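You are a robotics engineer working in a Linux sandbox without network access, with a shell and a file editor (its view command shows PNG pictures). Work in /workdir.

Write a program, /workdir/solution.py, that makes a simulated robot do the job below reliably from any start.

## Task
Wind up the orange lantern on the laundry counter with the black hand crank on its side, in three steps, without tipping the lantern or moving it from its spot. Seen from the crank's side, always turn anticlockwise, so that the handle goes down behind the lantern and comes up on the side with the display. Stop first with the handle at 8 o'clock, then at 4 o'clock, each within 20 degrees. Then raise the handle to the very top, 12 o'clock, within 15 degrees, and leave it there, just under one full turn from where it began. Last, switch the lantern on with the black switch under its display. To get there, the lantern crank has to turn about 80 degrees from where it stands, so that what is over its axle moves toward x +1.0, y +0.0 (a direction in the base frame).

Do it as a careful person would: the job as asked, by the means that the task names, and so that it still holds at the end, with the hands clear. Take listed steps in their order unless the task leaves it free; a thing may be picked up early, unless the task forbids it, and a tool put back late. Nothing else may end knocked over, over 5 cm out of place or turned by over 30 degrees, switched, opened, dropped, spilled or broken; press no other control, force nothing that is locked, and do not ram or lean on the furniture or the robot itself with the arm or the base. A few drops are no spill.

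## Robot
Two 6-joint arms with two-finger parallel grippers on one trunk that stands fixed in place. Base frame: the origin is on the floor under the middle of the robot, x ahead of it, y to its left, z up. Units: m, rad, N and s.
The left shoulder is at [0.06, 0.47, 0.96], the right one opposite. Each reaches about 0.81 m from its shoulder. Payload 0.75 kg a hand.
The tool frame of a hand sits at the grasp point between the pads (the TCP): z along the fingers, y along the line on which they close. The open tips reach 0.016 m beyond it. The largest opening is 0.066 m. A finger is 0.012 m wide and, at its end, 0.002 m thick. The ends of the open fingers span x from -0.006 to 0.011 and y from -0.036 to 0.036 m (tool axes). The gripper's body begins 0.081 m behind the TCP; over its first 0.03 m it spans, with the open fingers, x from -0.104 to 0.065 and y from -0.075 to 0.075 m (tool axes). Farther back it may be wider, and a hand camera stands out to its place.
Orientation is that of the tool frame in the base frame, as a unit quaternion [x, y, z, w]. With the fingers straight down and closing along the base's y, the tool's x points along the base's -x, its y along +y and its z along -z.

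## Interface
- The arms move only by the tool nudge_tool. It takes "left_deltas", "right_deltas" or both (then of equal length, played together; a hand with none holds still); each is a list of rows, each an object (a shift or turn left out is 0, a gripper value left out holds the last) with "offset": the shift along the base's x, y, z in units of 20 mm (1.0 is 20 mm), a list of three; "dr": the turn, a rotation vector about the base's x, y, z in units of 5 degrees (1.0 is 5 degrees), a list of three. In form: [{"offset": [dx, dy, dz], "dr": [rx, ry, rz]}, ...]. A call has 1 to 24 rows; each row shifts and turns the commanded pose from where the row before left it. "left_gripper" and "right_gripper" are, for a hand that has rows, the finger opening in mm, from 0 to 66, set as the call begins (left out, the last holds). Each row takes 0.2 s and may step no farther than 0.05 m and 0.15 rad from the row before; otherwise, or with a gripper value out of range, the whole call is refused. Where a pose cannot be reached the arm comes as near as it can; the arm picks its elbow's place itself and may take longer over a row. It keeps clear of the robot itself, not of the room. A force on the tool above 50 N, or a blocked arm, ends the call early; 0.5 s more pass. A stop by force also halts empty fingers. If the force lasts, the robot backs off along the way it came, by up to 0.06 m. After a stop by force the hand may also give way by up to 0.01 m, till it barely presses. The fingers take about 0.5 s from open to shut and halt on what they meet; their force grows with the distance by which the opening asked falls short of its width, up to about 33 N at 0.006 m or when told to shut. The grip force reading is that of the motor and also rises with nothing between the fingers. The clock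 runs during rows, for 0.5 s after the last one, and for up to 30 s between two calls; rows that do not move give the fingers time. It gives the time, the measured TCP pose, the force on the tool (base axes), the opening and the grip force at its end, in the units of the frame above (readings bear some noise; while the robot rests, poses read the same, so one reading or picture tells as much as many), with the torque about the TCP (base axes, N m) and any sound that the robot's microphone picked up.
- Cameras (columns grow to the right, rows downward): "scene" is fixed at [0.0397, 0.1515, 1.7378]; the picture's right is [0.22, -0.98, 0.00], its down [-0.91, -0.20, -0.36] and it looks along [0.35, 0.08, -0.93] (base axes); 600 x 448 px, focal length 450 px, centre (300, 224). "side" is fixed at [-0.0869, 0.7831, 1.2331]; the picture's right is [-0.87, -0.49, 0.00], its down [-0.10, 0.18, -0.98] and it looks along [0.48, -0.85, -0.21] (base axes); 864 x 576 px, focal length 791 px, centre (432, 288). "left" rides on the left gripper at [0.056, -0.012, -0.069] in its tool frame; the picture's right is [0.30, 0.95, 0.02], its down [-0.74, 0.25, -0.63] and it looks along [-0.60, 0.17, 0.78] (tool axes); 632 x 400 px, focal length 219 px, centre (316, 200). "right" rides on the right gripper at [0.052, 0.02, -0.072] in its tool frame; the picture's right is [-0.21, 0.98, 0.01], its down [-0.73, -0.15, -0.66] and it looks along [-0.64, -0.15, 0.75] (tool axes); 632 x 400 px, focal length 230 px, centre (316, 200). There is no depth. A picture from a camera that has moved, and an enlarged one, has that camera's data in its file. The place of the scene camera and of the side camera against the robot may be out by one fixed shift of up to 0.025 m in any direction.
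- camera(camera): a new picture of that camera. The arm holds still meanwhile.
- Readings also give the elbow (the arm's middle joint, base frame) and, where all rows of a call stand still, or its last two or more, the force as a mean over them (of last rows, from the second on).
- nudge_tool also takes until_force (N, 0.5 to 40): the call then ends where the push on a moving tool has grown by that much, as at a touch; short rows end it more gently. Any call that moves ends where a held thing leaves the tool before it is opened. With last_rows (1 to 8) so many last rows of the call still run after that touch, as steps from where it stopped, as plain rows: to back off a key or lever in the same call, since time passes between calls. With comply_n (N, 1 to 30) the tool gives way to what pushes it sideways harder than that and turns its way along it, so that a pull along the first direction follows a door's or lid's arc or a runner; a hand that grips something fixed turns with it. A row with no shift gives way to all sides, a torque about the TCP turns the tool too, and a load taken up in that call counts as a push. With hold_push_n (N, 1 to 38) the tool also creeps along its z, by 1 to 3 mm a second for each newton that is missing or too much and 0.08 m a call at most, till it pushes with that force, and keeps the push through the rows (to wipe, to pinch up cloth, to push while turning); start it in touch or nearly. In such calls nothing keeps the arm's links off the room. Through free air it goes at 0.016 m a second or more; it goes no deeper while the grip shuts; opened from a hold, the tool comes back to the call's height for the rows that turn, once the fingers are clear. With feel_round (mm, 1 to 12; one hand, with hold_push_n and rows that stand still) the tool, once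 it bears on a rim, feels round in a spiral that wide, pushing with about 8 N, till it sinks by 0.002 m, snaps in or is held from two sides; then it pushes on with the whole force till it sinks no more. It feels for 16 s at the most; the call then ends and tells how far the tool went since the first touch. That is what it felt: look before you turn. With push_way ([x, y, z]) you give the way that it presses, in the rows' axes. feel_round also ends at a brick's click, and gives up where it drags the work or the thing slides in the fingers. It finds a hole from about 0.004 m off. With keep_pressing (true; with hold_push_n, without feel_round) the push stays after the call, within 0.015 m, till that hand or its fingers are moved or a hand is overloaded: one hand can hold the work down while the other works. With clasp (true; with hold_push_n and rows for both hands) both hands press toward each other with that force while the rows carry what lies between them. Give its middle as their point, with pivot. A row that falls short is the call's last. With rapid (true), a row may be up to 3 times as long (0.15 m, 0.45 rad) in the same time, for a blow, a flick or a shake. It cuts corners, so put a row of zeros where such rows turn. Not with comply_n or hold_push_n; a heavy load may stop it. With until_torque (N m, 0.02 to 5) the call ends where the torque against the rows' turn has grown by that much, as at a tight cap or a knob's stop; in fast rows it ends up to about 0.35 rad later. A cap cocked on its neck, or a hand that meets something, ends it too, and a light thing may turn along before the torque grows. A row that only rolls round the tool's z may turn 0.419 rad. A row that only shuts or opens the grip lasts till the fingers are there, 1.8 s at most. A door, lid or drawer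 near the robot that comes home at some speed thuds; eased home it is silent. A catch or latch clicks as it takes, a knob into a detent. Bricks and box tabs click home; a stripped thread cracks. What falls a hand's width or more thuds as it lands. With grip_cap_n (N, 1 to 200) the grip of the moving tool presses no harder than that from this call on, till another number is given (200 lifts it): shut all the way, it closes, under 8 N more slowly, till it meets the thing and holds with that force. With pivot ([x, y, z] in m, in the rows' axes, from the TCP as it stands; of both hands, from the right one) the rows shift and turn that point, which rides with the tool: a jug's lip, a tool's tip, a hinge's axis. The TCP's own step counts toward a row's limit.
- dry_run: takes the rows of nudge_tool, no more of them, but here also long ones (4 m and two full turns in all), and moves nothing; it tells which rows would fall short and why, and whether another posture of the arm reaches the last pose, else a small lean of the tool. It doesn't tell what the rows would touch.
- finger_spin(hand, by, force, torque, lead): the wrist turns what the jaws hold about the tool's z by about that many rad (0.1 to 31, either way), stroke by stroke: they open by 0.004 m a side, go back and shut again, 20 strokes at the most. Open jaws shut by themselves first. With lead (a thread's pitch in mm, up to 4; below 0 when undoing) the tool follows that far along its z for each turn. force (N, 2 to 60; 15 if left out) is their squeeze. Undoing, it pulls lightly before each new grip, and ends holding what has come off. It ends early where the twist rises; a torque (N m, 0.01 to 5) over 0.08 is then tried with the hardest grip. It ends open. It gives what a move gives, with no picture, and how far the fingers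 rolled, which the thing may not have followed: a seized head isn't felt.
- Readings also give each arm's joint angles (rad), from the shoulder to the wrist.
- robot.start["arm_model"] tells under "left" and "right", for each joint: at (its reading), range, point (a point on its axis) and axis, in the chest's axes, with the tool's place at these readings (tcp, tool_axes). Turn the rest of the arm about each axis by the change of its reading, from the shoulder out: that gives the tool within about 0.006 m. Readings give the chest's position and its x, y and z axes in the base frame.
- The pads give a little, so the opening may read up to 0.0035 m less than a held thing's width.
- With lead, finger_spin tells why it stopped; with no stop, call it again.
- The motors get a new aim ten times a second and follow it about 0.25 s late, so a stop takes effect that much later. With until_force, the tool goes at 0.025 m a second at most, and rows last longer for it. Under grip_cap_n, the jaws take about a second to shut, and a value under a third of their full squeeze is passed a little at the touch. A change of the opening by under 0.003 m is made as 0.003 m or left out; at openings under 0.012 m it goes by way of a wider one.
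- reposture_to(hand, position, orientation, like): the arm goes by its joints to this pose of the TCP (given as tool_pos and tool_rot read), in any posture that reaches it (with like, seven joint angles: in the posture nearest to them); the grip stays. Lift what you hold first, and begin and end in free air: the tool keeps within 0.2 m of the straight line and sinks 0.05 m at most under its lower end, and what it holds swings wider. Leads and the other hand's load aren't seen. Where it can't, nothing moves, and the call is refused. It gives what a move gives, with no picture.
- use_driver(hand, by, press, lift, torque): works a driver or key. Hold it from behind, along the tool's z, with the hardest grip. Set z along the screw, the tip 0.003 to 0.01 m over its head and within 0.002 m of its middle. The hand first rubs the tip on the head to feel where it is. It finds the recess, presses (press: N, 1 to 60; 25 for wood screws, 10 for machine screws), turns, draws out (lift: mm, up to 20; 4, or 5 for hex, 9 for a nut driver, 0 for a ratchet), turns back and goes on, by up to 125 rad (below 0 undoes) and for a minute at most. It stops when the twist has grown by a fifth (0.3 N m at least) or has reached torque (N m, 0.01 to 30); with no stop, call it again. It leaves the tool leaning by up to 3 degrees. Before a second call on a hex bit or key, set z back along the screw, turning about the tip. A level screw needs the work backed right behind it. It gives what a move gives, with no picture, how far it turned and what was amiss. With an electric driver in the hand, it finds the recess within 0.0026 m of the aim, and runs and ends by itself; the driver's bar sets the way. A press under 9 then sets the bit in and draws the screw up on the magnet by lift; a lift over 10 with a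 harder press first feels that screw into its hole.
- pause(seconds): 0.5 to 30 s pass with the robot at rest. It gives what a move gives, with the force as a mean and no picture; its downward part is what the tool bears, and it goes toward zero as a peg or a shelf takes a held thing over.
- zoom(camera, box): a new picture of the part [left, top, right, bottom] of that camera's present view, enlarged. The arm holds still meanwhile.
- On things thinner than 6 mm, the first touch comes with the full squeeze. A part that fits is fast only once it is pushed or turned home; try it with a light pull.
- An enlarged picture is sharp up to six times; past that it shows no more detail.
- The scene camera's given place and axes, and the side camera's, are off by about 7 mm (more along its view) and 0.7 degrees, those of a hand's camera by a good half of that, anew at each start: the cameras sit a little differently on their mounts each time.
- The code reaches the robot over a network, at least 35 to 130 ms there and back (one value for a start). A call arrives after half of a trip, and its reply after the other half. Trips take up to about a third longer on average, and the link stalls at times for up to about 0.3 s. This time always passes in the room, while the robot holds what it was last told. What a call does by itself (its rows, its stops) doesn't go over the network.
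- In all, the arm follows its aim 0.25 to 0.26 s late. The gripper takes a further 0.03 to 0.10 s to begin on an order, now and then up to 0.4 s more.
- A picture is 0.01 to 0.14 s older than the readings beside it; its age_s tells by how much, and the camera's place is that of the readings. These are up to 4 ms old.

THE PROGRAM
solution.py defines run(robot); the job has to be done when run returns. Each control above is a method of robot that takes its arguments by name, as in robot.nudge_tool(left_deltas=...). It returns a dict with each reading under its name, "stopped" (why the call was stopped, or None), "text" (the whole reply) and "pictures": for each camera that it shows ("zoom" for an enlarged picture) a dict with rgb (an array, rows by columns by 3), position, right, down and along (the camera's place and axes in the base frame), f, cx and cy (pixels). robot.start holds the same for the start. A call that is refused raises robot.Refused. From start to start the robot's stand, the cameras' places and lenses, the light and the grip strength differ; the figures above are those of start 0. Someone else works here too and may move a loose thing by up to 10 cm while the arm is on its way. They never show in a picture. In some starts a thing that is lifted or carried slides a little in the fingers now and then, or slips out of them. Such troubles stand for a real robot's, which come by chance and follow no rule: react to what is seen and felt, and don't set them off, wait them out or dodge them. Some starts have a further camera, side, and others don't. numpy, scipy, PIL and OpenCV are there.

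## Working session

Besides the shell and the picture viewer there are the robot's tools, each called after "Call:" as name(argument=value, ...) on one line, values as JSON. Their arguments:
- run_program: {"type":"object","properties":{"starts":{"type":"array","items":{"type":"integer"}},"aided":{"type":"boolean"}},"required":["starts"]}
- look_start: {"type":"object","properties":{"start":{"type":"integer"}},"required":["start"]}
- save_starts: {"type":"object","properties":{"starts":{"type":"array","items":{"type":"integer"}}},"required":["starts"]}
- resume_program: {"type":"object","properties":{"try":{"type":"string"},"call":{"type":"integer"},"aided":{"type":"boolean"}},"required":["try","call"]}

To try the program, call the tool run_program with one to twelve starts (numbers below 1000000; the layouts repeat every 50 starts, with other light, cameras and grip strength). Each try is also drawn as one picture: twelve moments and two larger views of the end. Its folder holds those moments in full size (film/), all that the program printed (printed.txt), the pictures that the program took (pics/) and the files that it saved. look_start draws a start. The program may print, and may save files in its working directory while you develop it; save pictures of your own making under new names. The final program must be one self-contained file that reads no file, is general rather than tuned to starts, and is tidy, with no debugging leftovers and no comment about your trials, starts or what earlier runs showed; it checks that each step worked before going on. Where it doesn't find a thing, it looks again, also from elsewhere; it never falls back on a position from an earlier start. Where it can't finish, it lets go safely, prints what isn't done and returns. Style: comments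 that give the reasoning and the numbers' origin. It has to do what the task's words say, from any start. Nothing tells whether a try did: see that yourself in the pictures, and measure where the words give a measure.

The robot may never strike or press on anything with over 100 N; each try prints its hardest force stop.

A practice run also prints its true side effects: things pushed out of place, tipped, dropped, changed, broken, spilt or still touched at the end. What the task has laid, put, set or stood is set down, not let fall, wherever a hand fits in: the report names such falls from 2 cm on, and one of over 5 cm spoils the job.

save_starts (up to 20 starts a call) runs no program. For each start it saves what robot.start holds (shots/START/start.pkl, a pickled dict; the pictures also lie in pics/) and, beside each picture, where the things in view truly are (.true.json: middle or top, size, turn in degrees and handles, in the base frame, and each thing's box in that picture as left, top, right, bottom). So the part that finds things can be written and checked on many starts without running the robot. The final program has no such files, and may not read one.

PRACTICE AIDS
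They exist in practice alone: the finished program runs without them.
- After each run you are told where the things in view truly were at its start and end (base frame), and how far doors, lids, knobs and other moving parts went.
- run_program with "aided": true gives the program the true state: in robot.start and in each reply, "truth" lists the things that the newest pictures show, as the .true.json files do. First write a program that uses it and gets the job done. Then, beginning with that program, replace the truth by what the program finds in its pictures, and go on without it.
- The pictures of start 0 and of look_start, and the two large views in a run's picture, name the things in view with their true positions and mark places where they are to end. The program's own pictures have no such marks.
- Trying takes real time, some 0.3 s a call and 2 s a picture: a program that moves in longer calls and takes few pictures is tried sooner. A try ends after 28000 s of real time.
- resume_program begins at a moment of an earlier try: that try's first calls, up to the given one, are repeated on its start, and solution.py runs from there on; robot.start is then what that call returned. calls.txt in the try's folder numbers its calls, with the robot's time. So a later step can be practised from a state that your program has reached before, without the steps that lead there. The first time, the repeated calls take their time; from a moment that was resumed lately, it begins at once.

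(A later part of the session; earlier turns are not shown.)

```bash
cd /workdir && cat src/a_geom.py src/d_arm.py src/z_dev.py osw.py ed.py t.sh
```

```text
from functools import lru_cache
from itertools import product

import cv2
import numpy as np
from scipy.linalg import block_diag
from scipy.optimize import least_squares
from scipy.spatial import ConvexHull
from scipy.spatial.distance import cdist
from scipy.spatial.transform import Rotation

EX, EY, UP = np.eye(3)
DEG = np.pi / 180

# 8, 4 and 12 o'clock as crank angles. The last is a little short of the top, where the crank's travel ends.
STOPS = {8: 120 * DEG, 4: 240 * DEG, 12: 356 * DEG}


def rot(vector):
    return cv2.Rodrigues(np.asarray(vector, float))[0]


def rotvec(matrix):
    return Rotation.from_matrix(matrix).as_rotvec()


def unit(v):
    return v / np.linalg.norm(v)


def variances(*deviations):
    return np.diag(np.square(np.hstack(deviations)))


class Trouble(Exception):
    """A step could not be done."""


class Pose:
    """A rigid placement; pose(points) maps points from its own axes into its parent's."""

    def __init__(self, p=(0, 0, 0), R=np.eye(3)):
        self.p, self.R = np.array(p, float), np.array(R, float)

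    def __call__(self, points):
        return np.asarray(points) @ self.R.T + self.p

    def __matmul__(self, other):
        return Pose(self(other.p), self.R @ other.R)

    def inv(self):
        return Pose(-self.R.T @ self.p, self.R.T)

    def shifted(self, by):
        return Pose(self.p + by, self.R)

    def backed(self, distance):
        """A tool pose drawn back along its fingers."""
        return self.shifted(-distance * self.R[:, 2])

    def toward(self, other, share):
        turn = rot(share * rotvec(other.R @ self.R.T))
        return Pose(self.p + share * (other.p - self.p), turn @ self.R)

    def gap(self, other):
        return np.linalg.norm(other.p - self.p), np.linalg.norm(rotvec(other.R @ self.R.T))


# ---------------------------------------------------------------- arms

class Chain:
    """An arm as waist, shoulder and elbow with a ball wrist; its sizes come from the arm model."""

    AXES = UP, EY, EY, UP, EY, UP
    STIFFNESS = np.array([190, 210, 380, 80, 120, 12])  # N m/rad: motor torque read over lag behind the aim

    def __init__(self, start, hand, tool):
        model = start["arm_model"][hand]
        joints = [0, 1, 3, 4, 5, 6]  # the model's third joint is fixed
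        shoulder, elbow, wrist = np.array(model["point"])[[1, 3, 5]]
        self.lengths = np.linalg.norm(np.diff([shoulder, elbow, wrist, model["tcp"]], axis=0), axis=1)
        self.shoulder = start["chest position"] + shoulder @ np.array(start["chest axes"])
        self.limits = np.array(model["range"])[joints]
        # Here shoulder and elbow count from the straight arm, which is not where they read zero.
        self.limits[1:3] += (self.angles(tool) - np.array(model["at"])[joints])[1:3, None]

    def spare_reach(self, tool):
        return self.lengths[:2].sum() - np.linalg.norm(tool.backed(self.lengths[2]).p - self.shoulder)

    def angles(self, tool):
        upper, fore, hand = self.lengths
        wrist = tool.backed(hand).p - self.shoulder
        waist = np.arctan2(wrist[1], wrist[0])
        elbow = np.arccos(np.clip((wrist @ wrist - upper ** 2 - fore ** 2) / (2 * upper * fore), -1, 1))
        shoulder = np.arctan2(np.hypot(*wrist[:2]), wrist[2]) - np.arctan2(fore * np.sin(elbow), upper + fore * np.cos(elbow))
        R = (rot(waist * UP) @ rot((shoulder + elbow) * EY)).T @ tool.R
        return np.array([waist, shoulder, elbow, np.arctan2(R[1, 2], R[0, 2]),
                         np.arccos(np.clip(R[2, 2], -1, 1)), np.arctan2(R[2, 1], -R[2, 0])])

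    def frames(self, angles):
        """Each joint's frame, and last the tool's."""
        frames, (upper, fore, hand) = [Pose(self.shoulder)], self.lengths
        for angle, axis, length in zip(angles, self.AXES, (0, 0, upper, fore, 0, 0)):
            frames.append(frames[-1] @ Pose(length * UP, rot(angle * axis)))
        return frames[1:] + [frames[-1] @ Pose(hand * UP)]

    def tool(self, angles):
        return self.frames(angles)[-1]

    def leverage(self, angles):
        """The matrix from the force and the torque that the tool gives to the torques in the joints."""
        *joints, tool = self.frames(angles)
        axes = np.array([joint.R @ axis for joint, axis in zip(joints, self.AXES)])
        return np.hstack([np.cross(axes, [tool.p - joint.p for joint in joints]), axes])


class Arm:
    """One arm, moved in true poses. error is what the pictures tell about its readings: six joint
    offsets, then the tool's shift and turn twice over (a lasting part and the play of the moment)."""

    # A joint's friction leaves it off its aim (LAG, rad) and shows in the force reading (DRAG, N m), as
    # measured in free air. Row 0 holds after turning back, row 1 after turning on. Each free move refines them.
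    LAG = np.array([[3, 36, 18, 5, 5, 6], [-2, 3, 2, -1, -5, 1]]) / 1000
    LAG_SCATTER = np.array([6, 20, 12, 5, 5, 5]) / 1000
    DRAG = np.array([[-0.6, -3.0, -1.9, -0.25, -0.3, 0], [0.4, 2.2, 1.8, 0.25, 0.3, 0]])

    def __init__(self, robot, hand):
        self.robot, self.hand, self.reply = robot, hand, robot.start
        self.reading = self.read()
        self.chain = Chain(robot.start, hand, self.reading)
        # Rows count from the commanded pose, under which the resting arm has sagged by about 7 mm.
        self.aim = self.chain.tool(self.chain.angles(self.reading) - [0, 0.013, 0.007, 0, -0.003, 0])
        self.error, self.sounds = np.zeros(18), ""
        self.lag, self.drag = self.LAG.copy(), self.DRAG.copy()
        self.way, self.sliding = np.zeros(6, int), np.zeros(6, bool)

    def read(self):
        return Pose(self.reply[self.hand + "_tool_pos"], Rotation.from_quat(self.reply[self.hand + "_tool_rot"]).as_matrix())

    @property
    def opening(self):
        return self.reply[self.hand + "_opening"]

    @staticmethod
    def mount(error):
        return Pose(error[6:9] + error[12:15], rot(error[9:12] + error[15:]))

    def pose(self, change=0):
        error = self.error + change
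        return self.chain.tool(self.chain.angles(self.reading) + error[:6]) @ self.mount(error)

    def angles_to_read(self, pose):
        return self.chain.angles(pose @ self.mount(self.error).inv()) - self.error[:6]

    def resting_aim(self):
        """The aim under which the arm stays where it is and pushes on nothing."""
        return self.chain.tool(self.chain.angles(self.reading) - self.lag.mean(0))

    def send(self, aims, **options):
        """Commands one row for each aim. False where the robot ended the move by itself."""
        for first in range(0, len(aims), 24):
            rows = []
            for aim in aims[first:first + 24]:
                rows.append({"offset": ((aim.p - self.aim.p) / 0.02).tolist(),
                             "dr": (rotvec(aim.R @ self.aim.R.T) / (5 * DEG)).tolist()})
                self.aim = aim
            self.reply = self.robot.nudge_tool(**{self.hand + "_deltas": rows}, **options)
            self.reading = self.read()
            self.sounds += str(self.reply.get("heard", ""))
            if self.reply["stopped"] or any(words in self.reply["text"] for words in ("now the measured", "out of reach")):
                self.aim = self.resting_aim()
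                return False
        return True

    def grip(self, opening, rows=3):
        self.send([self.aim] * rows, **{self.hand + "_gripper": 1000 * opening})

    def follow(self, path, speed=0.1, loads=None):
        """Moves through true poses at up to speed (m/s), each joint aimed ahead by its friction. In
        contact, the path begins where the tool is, and loads gives a force and a torque for each pose."""
        aims, before = [self.aim], self.angles_to_read(path[0] if loads else self.pose())
        began = self.chain.angles(self.reading)
        for index in range(bool(loads), len(path)):
            angles = self.angles_to_read(path[index])
            turning = abs(angles - before) > (0.0005 if loads else 0.004)
            self.way, before = np.where(turning, angles > before, self.way), np.where(turning, angles, before)
            strain = self.chain.leverage(angles) @ loads[index] / Chain.STIFFNESS if loads else 0
            last, aim = aims[-1], self.chain.tool(angles + strain - self.lag[self.way, range(6)])
            shift, turn = last.gap(aim)
            count = int(max(shift / (0.2 * speed), turn / min(0.14, 2 * speed))) + 1
            aims += [last.toward(aim, (k + 1) / count) for k in range(count)]
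        if not self.send(aims[1:] + ([] if loads else aims[-1:])):
            return False
        self.sliding = (self.chain.angles(self.reading) - began) * (2 * self.way - 1) > 0.008
        return bool(loads) or self.arrived()

    def arrived(self):
        """Whether a free move has ended where it should. What is left over refines the friction's figures
        and the aim, which the robot doesn't report and which is only added up from the rows."""
        angles, now = self.chain.angles(self.reading), (self.way, range(6))
        implied = self.chain.tool(angles - self.lag[now])
        shift, turn = implied.gap(self.aim)
        if shift > 0.02 or turn > 3 * DEG:  # twice what friction explains
            self.aim = implied
            return False
        excess = np.clip(angles - self.chain.angles(self.aim) - self.LAG[now], -self.LAG_SCATTER, self.LAG_SCATTER)
        self.lag[now] += 0.4 * (self.LAG[now] + excess - self.lag[now])
        self.aim = self.aim.toward(self.chain.tool(angles - self.lag[now]), 0.4)
        if self.sliding[1:3].all():
            spread = np.linalg.inv(self.chain.leverage(angles))[:3, :3]
            self.drag[self.way[:3], range(3)] += 0.3 * np.clip(np.linalg.solve(spread, self.force()[0]), -1, 1)
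        return True

    def force(self):
        """The force that the tool gives, and its covariance. A joint's friction is known
        to about a quarter while the joint slides, and not at all while it sticks."""
        spread = np.linalg.inv(self.chain.leverage(self.chain.angles(self.reading)))[:3]
        friction = self.drag[self.way, range(6)]
        doubt = variances(np.where(self.sliding, 0.25, 1) * friction)
        return -spread @ friction - self.reply[self.hand + "_contact_force"], spread @ doubt @ spread.T

    def settle(self, pose):
        """Short corrections in free air until the tool is at the pose."""
        for _ in range(5):
            shift, turn = self.pose().gap(pose)
            if shift < 0.002 and turn < 2 * DEG:
                return
            self.follow([pose], speed=0.06)

    def relax(self):
        """Takes the push off, so that the hand stays where it is when it lets go."""
        self.send([self.aim.toward(self.resting_aim(), share) for share in (0.25, 0.5, 0.75, 1)])


# ---- development wrapper
import pickle,traceback,time
np.set_printoptions(precision=1,suppress=True,linewidth=200)
_run=run;LOG=[];TR={};LINES=[];STAT=dict(tilt=0,back=0,top=0,shift=0,yaw=0)
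def say(*a): LINES.append(' '.join(map(str,a)))
def tr():
    L=TR.get('wind-up lantern')
    if not L: return ''
    L0=TR.setdefault('first',L);d=(np.subtract(L['centre'],L0['centre'])*1000).round().astype(int);c=TR.get('lantern crank',{}).get('now',0)
    STAT.update(tilt=max(STAT['tilt'],L['tilt']),top=max(STAT['top'],c),shift=max(STAT['shift'],int(np.hypot(*d[:2]))),yaw=max(STAT['yaw'],abs(L['yaw']-L0['yaw'])));STAT['back']=round(max(STAT['back'],STAT['top']-c),1)
    return '|| crank %s sw %s d%s yaw %+.0f tilt %s'%(c,TR.get('lantern switch',{}).get('now'),d[:2],L['yaw']-L0['yaw'],L['tilt'])
class Spy:
    def __init__(s,r):
        s._r=r;s.start=r.start;s.Refused=r.Refused
        for t in r.start.get('truth',[]): TR[t['name']]=t
    def __getattr__(s,n):
        f=getattr(s._r,n)
        def g(**k):
            o=f(**k)
            for t in o.get('truth',[]): TR[t['name']]=t
            x={k:v for k,v in o.items() if k not in s.start and 'allow' not in k and 'mean' not in k and k not in('stops so far','taken') and 'times;' not in k and 'still pressing' not in k}
            if x or o['stopped']: say('NOTE',o['stopped'],x)
            STAT['t']=o.get('time_s',STAT.get('t'));return o
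        return g
_send=Arm.send
def send(s,aims,**k):
    r=_send(s,aims,**k);o=s.reply;g=getattr(s,'goal',None);e=''
    if g is not None: e='err %s %s'%((s.pose().p-g.p)*1000,rotvec(s.pose().R@g.R.T)/DEG)
    say('%5.1f'%o['time_s'],s.hand[0],len(aims),k or '',e,'F',np.round(o[s.hand+'_contact_force']).astype(int),'w',o[s.hand+'_opening'],tr())
    LOG.append(dict(hand=s.hand,kw=k,cmd=(s.aim.p,s.aim.R),way=s.way.copy(),lag=s.lag.copy(),o={k:v for k,v in o.items() if k!='pictures'}));return r
Arm.send=send
_follow=Arm.follow
def follow(s,path,*a,**k): s.goal=path[-1];return _follow(s,path,*a,**k)
Arm.follow=follow
_match=match
def match(view,guess,doubt,trials,covers=(),*a,**k):
    r=_match(view,guess,doubt,trials,covers,*a,**k);f=r[0];n=sum('pic' in e for e in LOG)
    LOG.append(dict(pic=view.picture,cam=(view.pose.p,view.pose.R),guess=(guess.pose.p,guess.pose.R,guess.crank,guess.rocker),doubt=doubt,trials=trials,covers=[(s is WEDGE,p.p,p.R) for s,p in covers],truth=dict(TR),px=f.outline.pixels,w=f.weight,step=f.step))
    say('   pic',n,'q%.2f n%d'%(f.quality,len(f.weight)),f.step[:3]*1000,f.step[3:]/DEG,'crank %.1f'%(f.thing.crank/DEG),'sup %.2f %d'%f.support(LEVER,HANDLE),'chi %.0f'%(f.step[:6]@np.linalg.solve(doubt[:6,:6],f.step[:6])),tr());return r
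_wbc=with_best_crank
def with_best_crank(*a):
    f=_wbc(*a);say('#   sweep q%.2f'%f.quality,'crank %.1f'%(f.thing.crank/DEG),'sup %.2f %d'%f.support(LEVER,HANDLE),tr());return f
def run(robot):
    try: _run(Spy(robot))
    except Exception: print(traceback.format_exc()[-700:])
    print(STAT,tr(),[l[:90] for l in LINES if l.startswith(('NOTE','# LOOK')) and 'click' not in l][:4],[l[2:32] for l in LINES if l.startswith('# pressed')]);open('trace.txt','w').write('\n'.join(LINES)+'\n');pickle.dump(LOG,open('log.pkl','wb'))

def run(robot):
    job = Job(robot)
    try:
        job.find(); job.hold(); job.bring_in_reach(); job.worker.grip(AROUND_HANDLE); job.switch_on()
    finally: job.let_go()
def sub(f,a,b):
    f='src/'+f;s=open(f).read(); assert s.count(a)==1,(f,a,s.count(a)); open(f,'w').write(s.replace(a,b))
def between(f,a,b,new):
    f='src/'+f;s=open(f).read();i=s.index(a);j=s.index(b,i) if b else len(s);open(f,'w').write(s[:i]+new+s[j:])
#!/bin/sh
# compact stroke trace
python - "$@" <<'P'
import sys,re,glob
L=open(glob.glob(f'runs/{sys.argv[1]}/trace.txt')[0]).read().split('\n')
for i,l in enumerate(L):
    if l.startswith(('STROKE','NOTE','#')): print(l[:200])
    elif 'aimed' in l:
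        p=L[i-1];print(re.sub(' +',' ',l.replace('aimed ','').replace('turned','t').replace('rolled','ro').replace('push','P')+' '+p[p.find(' w 0'):].replace('sw -10.0 ','').replace('crank','c')))
P
```

```bash
cd /workdir && cat src/b_shapes.py src/c_vision.py src/e_belief.py
```

```text
# ---------------------------------------------------------------- shapes

BLACK, ORANGE, PALE, ANY, HAND = range(5)


class Solid:
    """A convex part of one colour."""

    def __init__(self, colour, *points):
        hull = ConvexHull(np.vstack(points))
        self.colour, self.points = colour, hull.points[hull.vertices]
        planes = np.unique(hull.equations.round(6), axis=0)
        self.normals, self.offsets = planes[:, :3], planes[:, 3]

    def distance(self, points):
        """A lower bound on each point's distance from the part, below 0 inside it."""
        return (points @ self.normals.T + self.offsets).max(-1)

    def entry(self, origin, rays):
        """How far along each ray the part begins, inf where the ray misses it."""
        slope = rays @ self.normals.T + 1e-12
        t = -(self.normals @ origin + self.offsets) / slope
        near, far = np.where(slope < 0, t, 0).max(1), np.where(slope > 0, t, np.inf).min(1)
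        return np.where(near < far, near, np.inf)


def block(xs, ys, zs):
    return np.array([[x, y, z] for x in xs for y in ys for z in zs])


def rings(radius, heights, count=32):
    t = np.arange(count) * 2 * np.pi / count
    return np.vstack([np.c_[radius * np.cos(t), radius * np.sin(t), np.full(count, z)] for z in heights])


def roller(radius, ys):
    return rings(radius, ys, 16)[:, [0, 2, 1]]


def rounded_square(half, corner, heights):
    centres = block((corner - half, half - corner), (corner - half, half - corner), (0,))
    return np.vstack([rings(corner, heights, 16) + centre for centre in centres])


# The lantern's own axes: origin under the middle of its foot, x to its back, y out along the
# crank's axle, z up. The sizes are measured on the lantern. The crank's angle counts from
# 12 o'clock, anticlockwise as seen from the crank's side, which is a positive turn about y.
AXLE_HEIGHT, CRANK_RADIUS, HANDLE_RADIUS, LANTERN_HEIGHT = 0.080, 0.045, 0.009, 0.222
ROCKER_PIVOT, ROCKER_THROW = np.array([-0.048, 0, 0.045]), 10 * DEG
FOOT = Solid(BLACK, rings(0.0547, (0,)), rings(0.056, (0.0013, 0.0114)), rings(0.0525, (0.0149,)))
BODY = Solid(ORANGE, rounded_square(0.045, 0.0225, (0.0149, 0.1275)), rounded_square(0.042, 0.0195, (0.1306,)))
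GLOBE = Solid(PALE, rings(0.040, (0.1306, 0.200)))
CAP = Solid(ORANGE, rings(0.050, (0.200, 0.208)), rings(0.0205, (LANTERN_HEIGHT,)))
DISPLAY = Solid(PALE, block((-0.0455, -0.045), (-0.025, 0.025), (0.079, 0.101)))
LEVER = Solid(BLACK, block((-0.0074, 0.0074), (0.0475, 0.055), (-0.0074, 0.054)))
HANDLE = Solid(BLACK, np.vstack([roller(HANDLE_RADIUS, (0.055, 0.086)), roller(0.0077, (0.087,))]) + CRANK_RADIUS * UP)
CRANK = LEVER, HANDLE
ROCKER = Solid(BLACK, block((-0.0045, 0.0045), (-0.0087, 0.0087), (-0.0133, 0.0133)))

# One finger in the tool's axes, with y counted outward from its pad, measured on the gripper.
WEDGE = Solid(BLACK, block((-0.0025, 0.0083), (0, 0.0008), (0.0155,)),
              block((-0.026, 0.022), (0.0063, 0.031), (-0.0535,)))
KNUCKLE = Solid(HAND, roller(0.0135, (0.004, 0.031)) + [0.018, 0, -0.045],
                block((-0.026, 0.023), (0.005, 0.032), (-0.068, -0.054)))


class Lantern:
    """Where the lantern stands, and the angles of its crank and its rocker switch."""

    def __init__(self, pose, crank, rocker=-ROCKER_THROW):
        self.pose, self.crank, self.rocker = pose, crank, rocker

    def changed(self, step):
        """Shifted by step[:3], turned at axle height by step[3:6], its crank by step[6]."""
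        R = rot(step[3:6]) @ self.pose.R
        p = self.pose(AXLE_HEIGHT * UP) + step[:3] - AXLE_HEIGHT * R[:, 2]
        return type(self)(Pose(p, R), self.crank + step[6], self.rocker)

    def parts(self):
        crank = self.pose @ Pose(AXLE_HEIGHT * UP, rot(self.crank * EY))
        rocker = self.pose @ Pose(ROCKER_PIVOT, rot(self.rocker * EY))
        housing = [(solid, self.pose) for solid in (FOOT, BODY, GLOBE, CAP, DISPLAY)]
        return housing + [(LEVER, crank), (HANDLE, crank), (ROCKER, rocker)]


class LanternCap(Lantern):
    """The lantern's cap alone, which looks the same whichever way the lantern faces."""

    def parts(self):
        return [(CAP, self.pose)]


class Fingers:
    """A hand's two fingers, at a tool pose and an opening."""

    def __init__(self, pose, opening):
        self.pose, self.opening = pose, opening

    def changed(self, step):
        return Fingers(self.pose.shifted(step), self.opening)

    def parts(self):
        sides = [self.pose @ Pose(side * self.opening / 2 * EY, np.diag([1, side, 1])) for side in (-1, 1)]
        return [(solid, side) for side in sides for solid in (WEDGE, KNUCKLE)]


# ---------------------------------------------------------------- seeing

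def ramp(x, zero, one):
    return np.clip((x - zero) / (one - zero), 0, 1)


class View:
    """A picture with its camera, prepared for asking where the edges of a thing may lie."""

    def __init__(self, picture, scale=1.0):
        axes = np.column_stack([picture[key] for key in ("right", "down", "along")])
        self.picture, self.pose = picture, Pose(picture["position"], Rotation.from_matrix(axes).as_matrix())
        self.f = picture["f"] * scale
        self.centre = np.array([picture["cx"], picture["cy"]]) * scale - 0.5
        rgb = cv2.resize(np.asarray(picture["rgb"], np.float32), None, fx=scale, fy=scale, interpolation=cv2.INTER_AREA)
        # Exposure differs between cameras, so brightness counts against the picture's light parts.
        rgb = cv2.GaussianBlur(rgb, (0, 0), 0.8) / np.float32(max(np.percentile(rgb.max(2), 90), 1))
        self.rgb, self.size = rgb, np.array(rgb.shape[1::-1])
        red, green, blue = np.moveaxis(rgb + 0.02, 2, 0)
        value, warmth = rgb.max(2), 1 - blue / red
        # Glare turns the orange into a pale yellow, so the brighter it is the less tint it needs.
        orange = ramp(warmth + 0.25 * ramp(value, 0.6, 1), 0.3, 0.5) * ramp(green / red, 1.05, 0.95) * ramp(value, 0.08, 0.2)
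        black = ramp(value, 0.65, 0.35) * (1 - ramp(warmth, 0.45, 0.7) * ramp(value, 0.15, 0.35))
        pale = ramp(abs(warmth), 0.6, 0.4) * ramp(value, 0.15, 0.35)
        self.colours = np.dstack([black, orange, pale, np.ones_like(value)])
        # Orange on wood differs more in tint than in brightness, so tint counts threefold.
        light, total = rgb.mean(2), red + green + blue + 0.15
        level = cv2.dilate(light, np.ones((7, 7))) + 0.08
        layers = np.dstack([light, 3 * (red - green) / total, 3 * (green - blue) / total])
        gx, gy = (cv2.Sobel(layers, -1, *order, scale=1 / 8) for order in ((1, 0), (0, 1)))
        gx[..., 0] /= level
        gy[..., 0] /= level
        self.tensor = np.dstack([(gx * gx).sum(2), (gx * gy).sum(2), (gy * gy).sum(2)])

    def project(self, points):
        local = self.pose.inv()(points)
        return self.centre + self.f * local[..., :2] / np.maximum(local[..., 2:], 1e-3)

    def rays(self, pixels):
        flat = (pixels - self.centre) / self.f
        return np.c_[flat, np.ones(len(flat))] @ self.pose.R.T

    def evidence(self, pixels, normals, inside, outside):
        """For a grid of pixels: how like an edge with that normal and those two colours it looks
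        there (0 to 1), and the bare contrast across it."""
        def sample(image, at):
            return cv2.remap(image, at.astype(np.float32), None, cv2.INTER_LINEAR, borderMode=cv2.BORDER_CONSTANT)

        def colour(step, kind):
            return np.take_along_axis(sample(self.colours, pixels + step * normals), np.reshape(kind, (-1, 1, 1)), 2)[..., 0]

        xx, xy, yy = np.moveaxis(sample(self.tensor, pixels), 2, 0)
        nx, ny = normals[..., 0], normals[..., 1]
        across = np.maximum(xx * nx * nx + 2 * xy * nx * ny + yy * ny * ny, 1e-12)
        edge = across / (across + 0.03 ** 2) * np.exp(-np.maximum(xx + yy - across, 0) / across / 0.2)
        return edge * colour(-2, inside) * colour(2, outside), np.sqrt(across)


def counter_corner(view, spot):
    """The pose of the counter's front left corner, near a spot on it. Its two edges are the
    lines, square to each other, across which the wood's warm tint drops the most."""
    xs, ys = np.arange(-0.24, 0.36, 0.002), np.arange(0.24, -0.36, -0.002)
    grid = np.dstack([*np.meshgrid(xs, ys), np.zeros((len(ys), len(xs)))])
    red, blue = view.rgb[..., 0], view.rgb[..., 2]
    warmth, found = (red - blue) / (red + 0.4), []
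    for heading in np.arange(-12, 12.1, 0.5) * DEG:
        room = Pose(spot, rot(heading * UP))
        plan = cv2.remap(warmth, view.project(room(grid)).astype(np.float32), None, cv2.INTER_LINEAR, borderMode=cv2.BORDER_REPLICATE)
        front, left = (np.gradient(strip[80:, :90].mean(0)) for strip in (plan, plan.T))
        found.append((front.max() + left.max(), room @ Pose([xs[front.argmax()], ys[left.argmax()], 0])))
    return max(found, key=lambda entry: entry[0])[1]


def first_hit(view, parts, pixels):
    """The index of the part that is seen at each pixel, len(parts) where there is none."""
    rays = view.rays(pixels)
    depths = [solid.entry(pose.inv()(view.pose.p), rays @ pose.R) for solid, pose in parts]
    return np.argmin(depths + [np.full(len(rays), 1e9)], axis=0)


class Outline:
    """Points along the colour borders that a thing should show in a view."""

    def __init__(self, view, thing, covers=(), spacing=3.0):
        parts = thing.parts()
        owner, points, normals = [np.zeros(0, int)], [np.zeros((0, 3))], [np.zeros((0, 2))]
        for index, (solid, pose) in enumerate(parts):
            corners = pose(solid.points)
            corners = corners[view.pose.inv()(corners)[:, 2] > 0.01]
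            if solid.colour == HAND or len(corners) < 3:
                continue
            flat = view.project(corners)
            hull = cv2.convexHull(flat.astype(np.float32), returnPoints=False)[:, 0]
            after = np.roll(hull, -1)
            sides = flat[after] - flat[hull]
            lengths = np.linalg.norm(sides, axis=1)
            marks = np.interp(np.arange(0, lengths.sum() - 1e-6, spacing), np.r_[0, lengths.cumsum()], np.arange(len(hull) + 1))
            side, share = marks.astype(int), marks[:, None] % 1
            owner.append(np.full(len(side), index))
            points.append(corners[hull[side]] * (1 - share) + corners[after[side]] * share)
            normals.append(sides[side, ::-1] * [1, -1] / lengths[side, None])
        owner, points, normals = map(np.concatenate, (owner, points, normals))
        pixels = view.project(points)
        keep = np.all((pixels > 3) & (pixels < view.size - 4), axis=1)
        owner, points, normals, pixels = owner[keep], points[keep], normals[keep], pixels[keep]
        seen = parts + list(covers)
        colours = np.array([solid.colour for solid, _ in parts] + [HAND] * len(covers) + [ANY])
        outside = colours[first_hit(view, seen, pixels + 2.5 * normals)]
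        keep = (first_hit(view, seen, pixels - 0.7 * normals) == owner) & (outside != colours[owner]) & (outside != HAND)
        self.owner, self.normals, self.pixels = owner[keep], normals[keep], pixels[keep]
        self.inside, self.outside = colours[self.owner], outside[keep]
        self.view, self.parts, self.points = view, parts, points[keep]

    def on(self, *solids):
        return np.array([solid in solids for solid, _ in self.parts])[self.owner]

    def slopes(self, thing, count):
        """How far each point moves along its normal, in pixels, with each of the thing's freedoms."""
        columns = []
        for step in 1e-5 * np.eye(count):
            moves = [new @ old.inv() for (_, new), (_, old) in zip(thing.changed(step).parts(), self.parts)]
            moved = np.array([move(self.points) for move in moves])[self.owner, np.arange(len(self.owner))]
            columns.append(((self.view.project(moved) - self.pixels) * self.normals).sum(1) / 1e-5)
        return np.column_stack(columns)

    def nearest_edges(self, spread):
        """For each point: the offset of the likeliest edge along its normal, and its weight."""
        offsets = np.arange(-np.ceil(2.5 * spread) - 1, np.ceil(2.5 * spread) + 2)
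        grid = self.pixels[:, None] + offsets[:, None] * self.normals[:, None]
        likeness, contrast = self.view.evidence(grid, self.normals[:, None], self.inside, self.outside)
        before, here, after = contrast[:, :-2], contrast[:, 1:-1], contrast[:, 2:]
        place = offsets[1:-1] + 0.5 * (after - before) / np.maximum(2 * here - before - after, 1e-6)
        weight = likeness[:, 1:-1] * (here >= before) * (here > after) * np.exp(-0.5 * (place / spread) ** 2)
        best = np.arange(len(weight)), weight.argmax(1)
        return place[best], weight[best]


class Fit:
    """A thing drawn onto the edges in a view by robust Gauss-Newton steps, from guess.changed(step).
    doubt is the covariance of the guess; spreads are the shrinking search widths, in pixels."""

    def __init__(self, view, guess, doubt, covers=(), step=None, spreads=(5, 4, 3, 3, 2, 2, 1.5, 1.2, 1.2)):
        step = np.zeros(len(doubt)) if step is None else step
        prior = np.linalg.inv(doubt)
        self.thing, self.step, self.score, self.quality = guess, step, -np.inf, 0.0
        for spread in spreads:
            self.outline = Outline(view, guess.changed(step), covers)
            self.weight = np.zeros(len(self.outline.owner))
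            if len(self.weight) < 20:
                return
            miss, self.weight = self.outline.nearest_edges(spread)
            slopes = self.outline.slopes(guess.changed(step), len(doubt))
            # Neighbouring points err alike, so each counts as if it were twice as unsure.
            pull = slopes.T * self.weight / (2 * spread) ** 2
            covariance = np.linalg.inv(pull @ slopes + prior)
            step = step + covariance @ (pull @ miss - prior @ step)
        self.thing, self.step, self.covariance = guess.changed(step), step, covariance
        self.quality = self.weight.mean()
        self.score = (self.weight - 0.15).sum() - step @ prior @ step

    def support(self, *solids):
        """The share of these parts' borders that the picture bears out, and their length in points."""
        weight = self.weight[self.outline.on(*solids)]
        return weight.sum() / max(len(weight), 1), len(weight)


class Matcher:
    """Slides whole outlines across a view, to find where a fit should begin."""

    def __init__(self, view, reach):
        self.view, self.reach, self.maps = view, int(reach), {}
        self.grid = np.dstack(np.meshgrid(*map(np.arange, view.size))).astype(np.float32)

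    def layer(self, inside, outside, sector):
        key = inside, outside, sector
        if key not in self.maps:
            normal = np.float32([np.cos(sector * np.pi / 8), np.sin(sector * np.pi / 8)])
            likeness = self.view.evidence(self.grid, normal, inside, outside)[0]
            self.maps[key] = np.pad(cv2.blur(cv2.dilate(likeness, np.ones((3, 3))), (3, 3)), self.reach)
        return self.maps[key]

    def best(self, outline):
        """The best score, and the shift in pixels that gives it."""
        width = 2 * self.reach + 1
        total = np.zeros((width, width), np.float32)
        sectors = np.round(np.arctan2(outline.normals[:, 1], outline.normals[:, 0]) * 8 / np.pi).astype(int) % 16
        for (u, v), *key in zip(outline.pixels.round().astype(int), outline.inside, outline.outside, sectors):
            total += self.layer(*key)[v:v + width, u:u + width]
        v, u = np.unravel_index(total.argmax(), total.shape)
        return total[v, u] - 0.15 * len(sectors), np.array([u, v]) - self.reach


def match(view, guess, doubt, trials, covers=(), reach=0.04, keep=4):
    """Fits of the lantern near a guess, the best first. Each trial is a step from the guess; its
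    outline is slid up to reach (m) across a small copy of the view, and the best few are fitted in full."""
    depth = max(view.pose.inv()(guess.pose(AXLE_HEIGHT * UP))[2], 0.1)
    small = View(view.picture, min(1.0, depth / view.f / 0.002))  # 2 mm a pixel: the handle is 9 wide
    small.pose = view.pose
    matcher, found = Matcher(small, reach * small.f / depth), []
    for trial in trials:
        score, shift = matcher.best(Outline(small, guess.changed(trial), covers, spacing=2))
        found.append((score, trial + np.r_[view.pose.R[:, :2] @ shift * depth / small.f, np.zeros(4)]))
    found.sort(key=lambda entry: -entry[0])
    fits = [Fit(view, guess, doubt, covers, step) for _, step in found[:keep]]
    return sorted(fits + [Fit(view, guess, doubt, covers)], key=lambda fit: -fit.score)


def with_best_crank(view, guess, doubt, covers, step):
    """A fit of the lantern whose housing is found at step, with the crank tried all round."""
    def score(trial):
        outline = Outline(view, guess.changed(trial), covers)
        return (outline.nearest_edges(4)[1] - 0.2)[outline.on(*CRANK)].sum()

    trials = sorted((np.r_[step[:6], turn] for turn in np.arange(-180, 180, 4) * DEG), key=score)[-2:]
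    return max((Fit(view, guess, doubt, covers, trial) for trial in trials + [step]), key=lambda fit: fit.score)


# ---------------------------------------------------------------- knowing where things are

class Belief:
    """A Kalman filter over the lantern's place and the errors of the arms and the fixed cameras.
    The readings put a hand up to 25 mm wrong, by an amount that changes as the wrist turns;
    a few pictures of the lantern from different postures bring that down to a millimetre or two."""

    PLAY = variances([0.0015] * 3, [0.6 * DEG] * 3)
    UNSEEN = variances(0.04, 0.04, 0.02, 0.1 * DEG, 0.1 * DEG, 15 * DEG, 15 * DEG)

    def __init__(self, robot, arms):
        self.robot, self.arms, self.lantern = robot, arms, None
        # The sizes of these errors are those that the robot's description gives.
        arm = block_diag(variances(np.array([1.5, 1.5, 2, 2.5, 2.5, 2.5]) * DEG, [0.004] * 3, [DEG] * 3), self.PLAY)
        self.doubt = block_diag(self.UNSEEN, arm, arm)
        self.slots = {"left": slice(7, 25), "right": slice(25, 43)}
        self.brackets, self.lens_shifts, self.finger_quality = {}, {}, {}
        for hand, arm in arms.items():
            picture = robot.start["pictures"][hand]
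            self.brackets[hand] = arm.reading.inv() @ View(picture).pose
            self.lens_shifts[hand], self.finger_quality[hand] = np.zeros(3), 0.3
            self.place_lens(arm, picture)

    def place_lens(self, arm, picture):
        """A hand's camera sits some millimetres off its given place; its open fingers show how."""
        fit = Fit(View(picture), Fingers(arm.reading, arm.opening), variances([0.004] * 3), spreads=(14, 10, 8, 6, 4, 3, 2, 1.5))
        if fit.quality > self.finger_quality[arm.hand]:
            self.lens_shifts[arm.hand], self.finger_quality[arm.hand] = -arm.reading.R.T @ fit.step, fit.quality

    def loosen(self, shift=0.0, yaw=0.0, crank=0.0):
        """Allows for the lantern and its crank having moved by about that much."""
        self.doubt[:7, :7] += variances(shift, shift, 0, 0, 0, yaw, crank)

    def survey(self, camera):
        """Looks for the lantern anywhere in reach with a fixed camera."""
        picture = self.robot.camera(camera=camera)["pictures"][camera]
        view = View(picture)
        # Where the search begins: at a worktop's usual height, the crank 80 degrees before 8 o'clock.
        old = self.lantern or Lantern(Pose([0, 0, 0.88]), STOPS[8] - 80 * DEG)
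        guess = LanternCap(Pose([0.45, 0, old.pose.p[2]]), old.crank, old.rocker)
        anywhere = self.UNSEEN + variances(1, 1, 0, 0, 0, 10, 0)
        places = [np.r_[x, y, np.zeros(5)] for x in np.arange(-0.2, 0.31, 0.1) for y in np.arange(-0.4, 0.51, 0.1)]
        for rough in match(view, guess, anywhere, places, reach=0.06, keep=6)[:3]:
            middle = rough.thing.pose(LANTERN_HEIGHT / 2 * UP)
            half = view.size / view.size[1] * min(0.17 * view.f / np.linalg.norm(middle - view.pose.p), view.size[1] / 2)
            centre = np.clip(view.project(middle), half, view.size - half)
            box = [int(edge) for edge in np.r_[centre - half, centre + half]]
            close = View(self.robot.zoom(camera=camera, box=box)["pictures"]["zoom"])
            turns = [np.r_[np.zeros(5), yaw, 0] for yaw in np.arange(-180, 180, 12) * DEG]
            fit = match(close, Lantern(rough.thing.pose, old.crank, old.rocker), anywhere, turns, reach=0.03, keep=6)[0]
            if fit.quality > 0.35 and len(fit.weight) > 150:
                self.lantern = fit.thing
                # A fixed camera's own place is out by up to 25 mm.
                self.doubt[:7], self.doubt[:, :7] = 0, 0
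                self.doubt[:7, :7] = fit.covariance + variances([0.018] * 3, 0, 0, 3 * DEG, 5 * DEG)
                return fit
        return None

    def look(self, arm, crank=False):
        """Finds the lantern with a hand's camera, near where it is believed to be. None if it is not."""
        picture = self.robot.camera(camera=arm.hand)["pictures"][arm.hand]
        slot, bracket = self.slots[arm.hand], self.brackets[arm.hand]
        view = View(picture)
        arm.reading = view.pose @ bracket.inv()
        if arm.opening > 0.06:
            self.place_lens(arm, picture)
        # Half of the play is taken to be new since the last picture.
        play = slice(slot.stop - 6, slot.stop)
        arm.error[12:] *= 0.5
        self.doubt[play] *= 0.5
        self.doubt[:, play] *= 0.5
        self.doubt[play, play] += 0.75 * self.PLAY
        tool = arm.pose()
        view.pose = tool @ bracket.shifted(self.lens_shifts[arm.hand])

        # An error of the arm shows as the opposite move of the lantern.
        axle = self.lantern.pose(AXLE_HEIGHT * UP)
        effect = np.eye(7, len(self.doubt))
        for column, change in enumerate(1e-5 * np.eye(18), slot.start):
            move = arm.pose(change) @ tool.inv()
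            effect[:6, column] = -np.r_[move(axle) - axle, rotvec(move.R)] / 1e-5
        doubt = effect @ self.doubt @ effect.T

        sight = unit(axle - view.pose.p)
        ways = np.r_[sight, np.zeros(4)], np.r_[np.zeros(3), sight, 0], np.eye(7)[5], np.eye(7)[6]
        steps = [way * np.sqrt(way @ doubt @ way) for way in ways]
        trials = [k * steps[0] + other for k in (-2, -1, 0, 1, 2) for other in [0] + [s * step for step in steps[1:] for s in (-1.3, 1.3)]]
        reach = 0.015 + 2.5 * np.sqrt(np.diag(doubt)[:3].max())
        covers = [part for each in self.arms.values() for part in Fingers(each.pose(), each.opening).parts()]
        fit = match(view, self.lantern, doubt, trials, covers, reach)[0]
        if crank and fit.quality:
            fit = with_best_crank(view, self.lantern, doubt, covers, fit.step)
        if fit.quality < 0.4 or len(fit.weight) < 60 or fit.step[:6] @ np.linalg.solve(doubt[:6, :6], fit.step[:6]) > 30:
            return None
        gain = self.doubt @ effect.T @ np.linalg.inv(doubt)
        change = gain @ fit.step
        self.doubt -= gain @ (doubt - fit.covariance) @ gain.T
        self.lantern = self.lantern.changed(change[:7])
        for hand, each in self.arms.items():
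            each.error += change[self.slots[hand]]
        return fit
```

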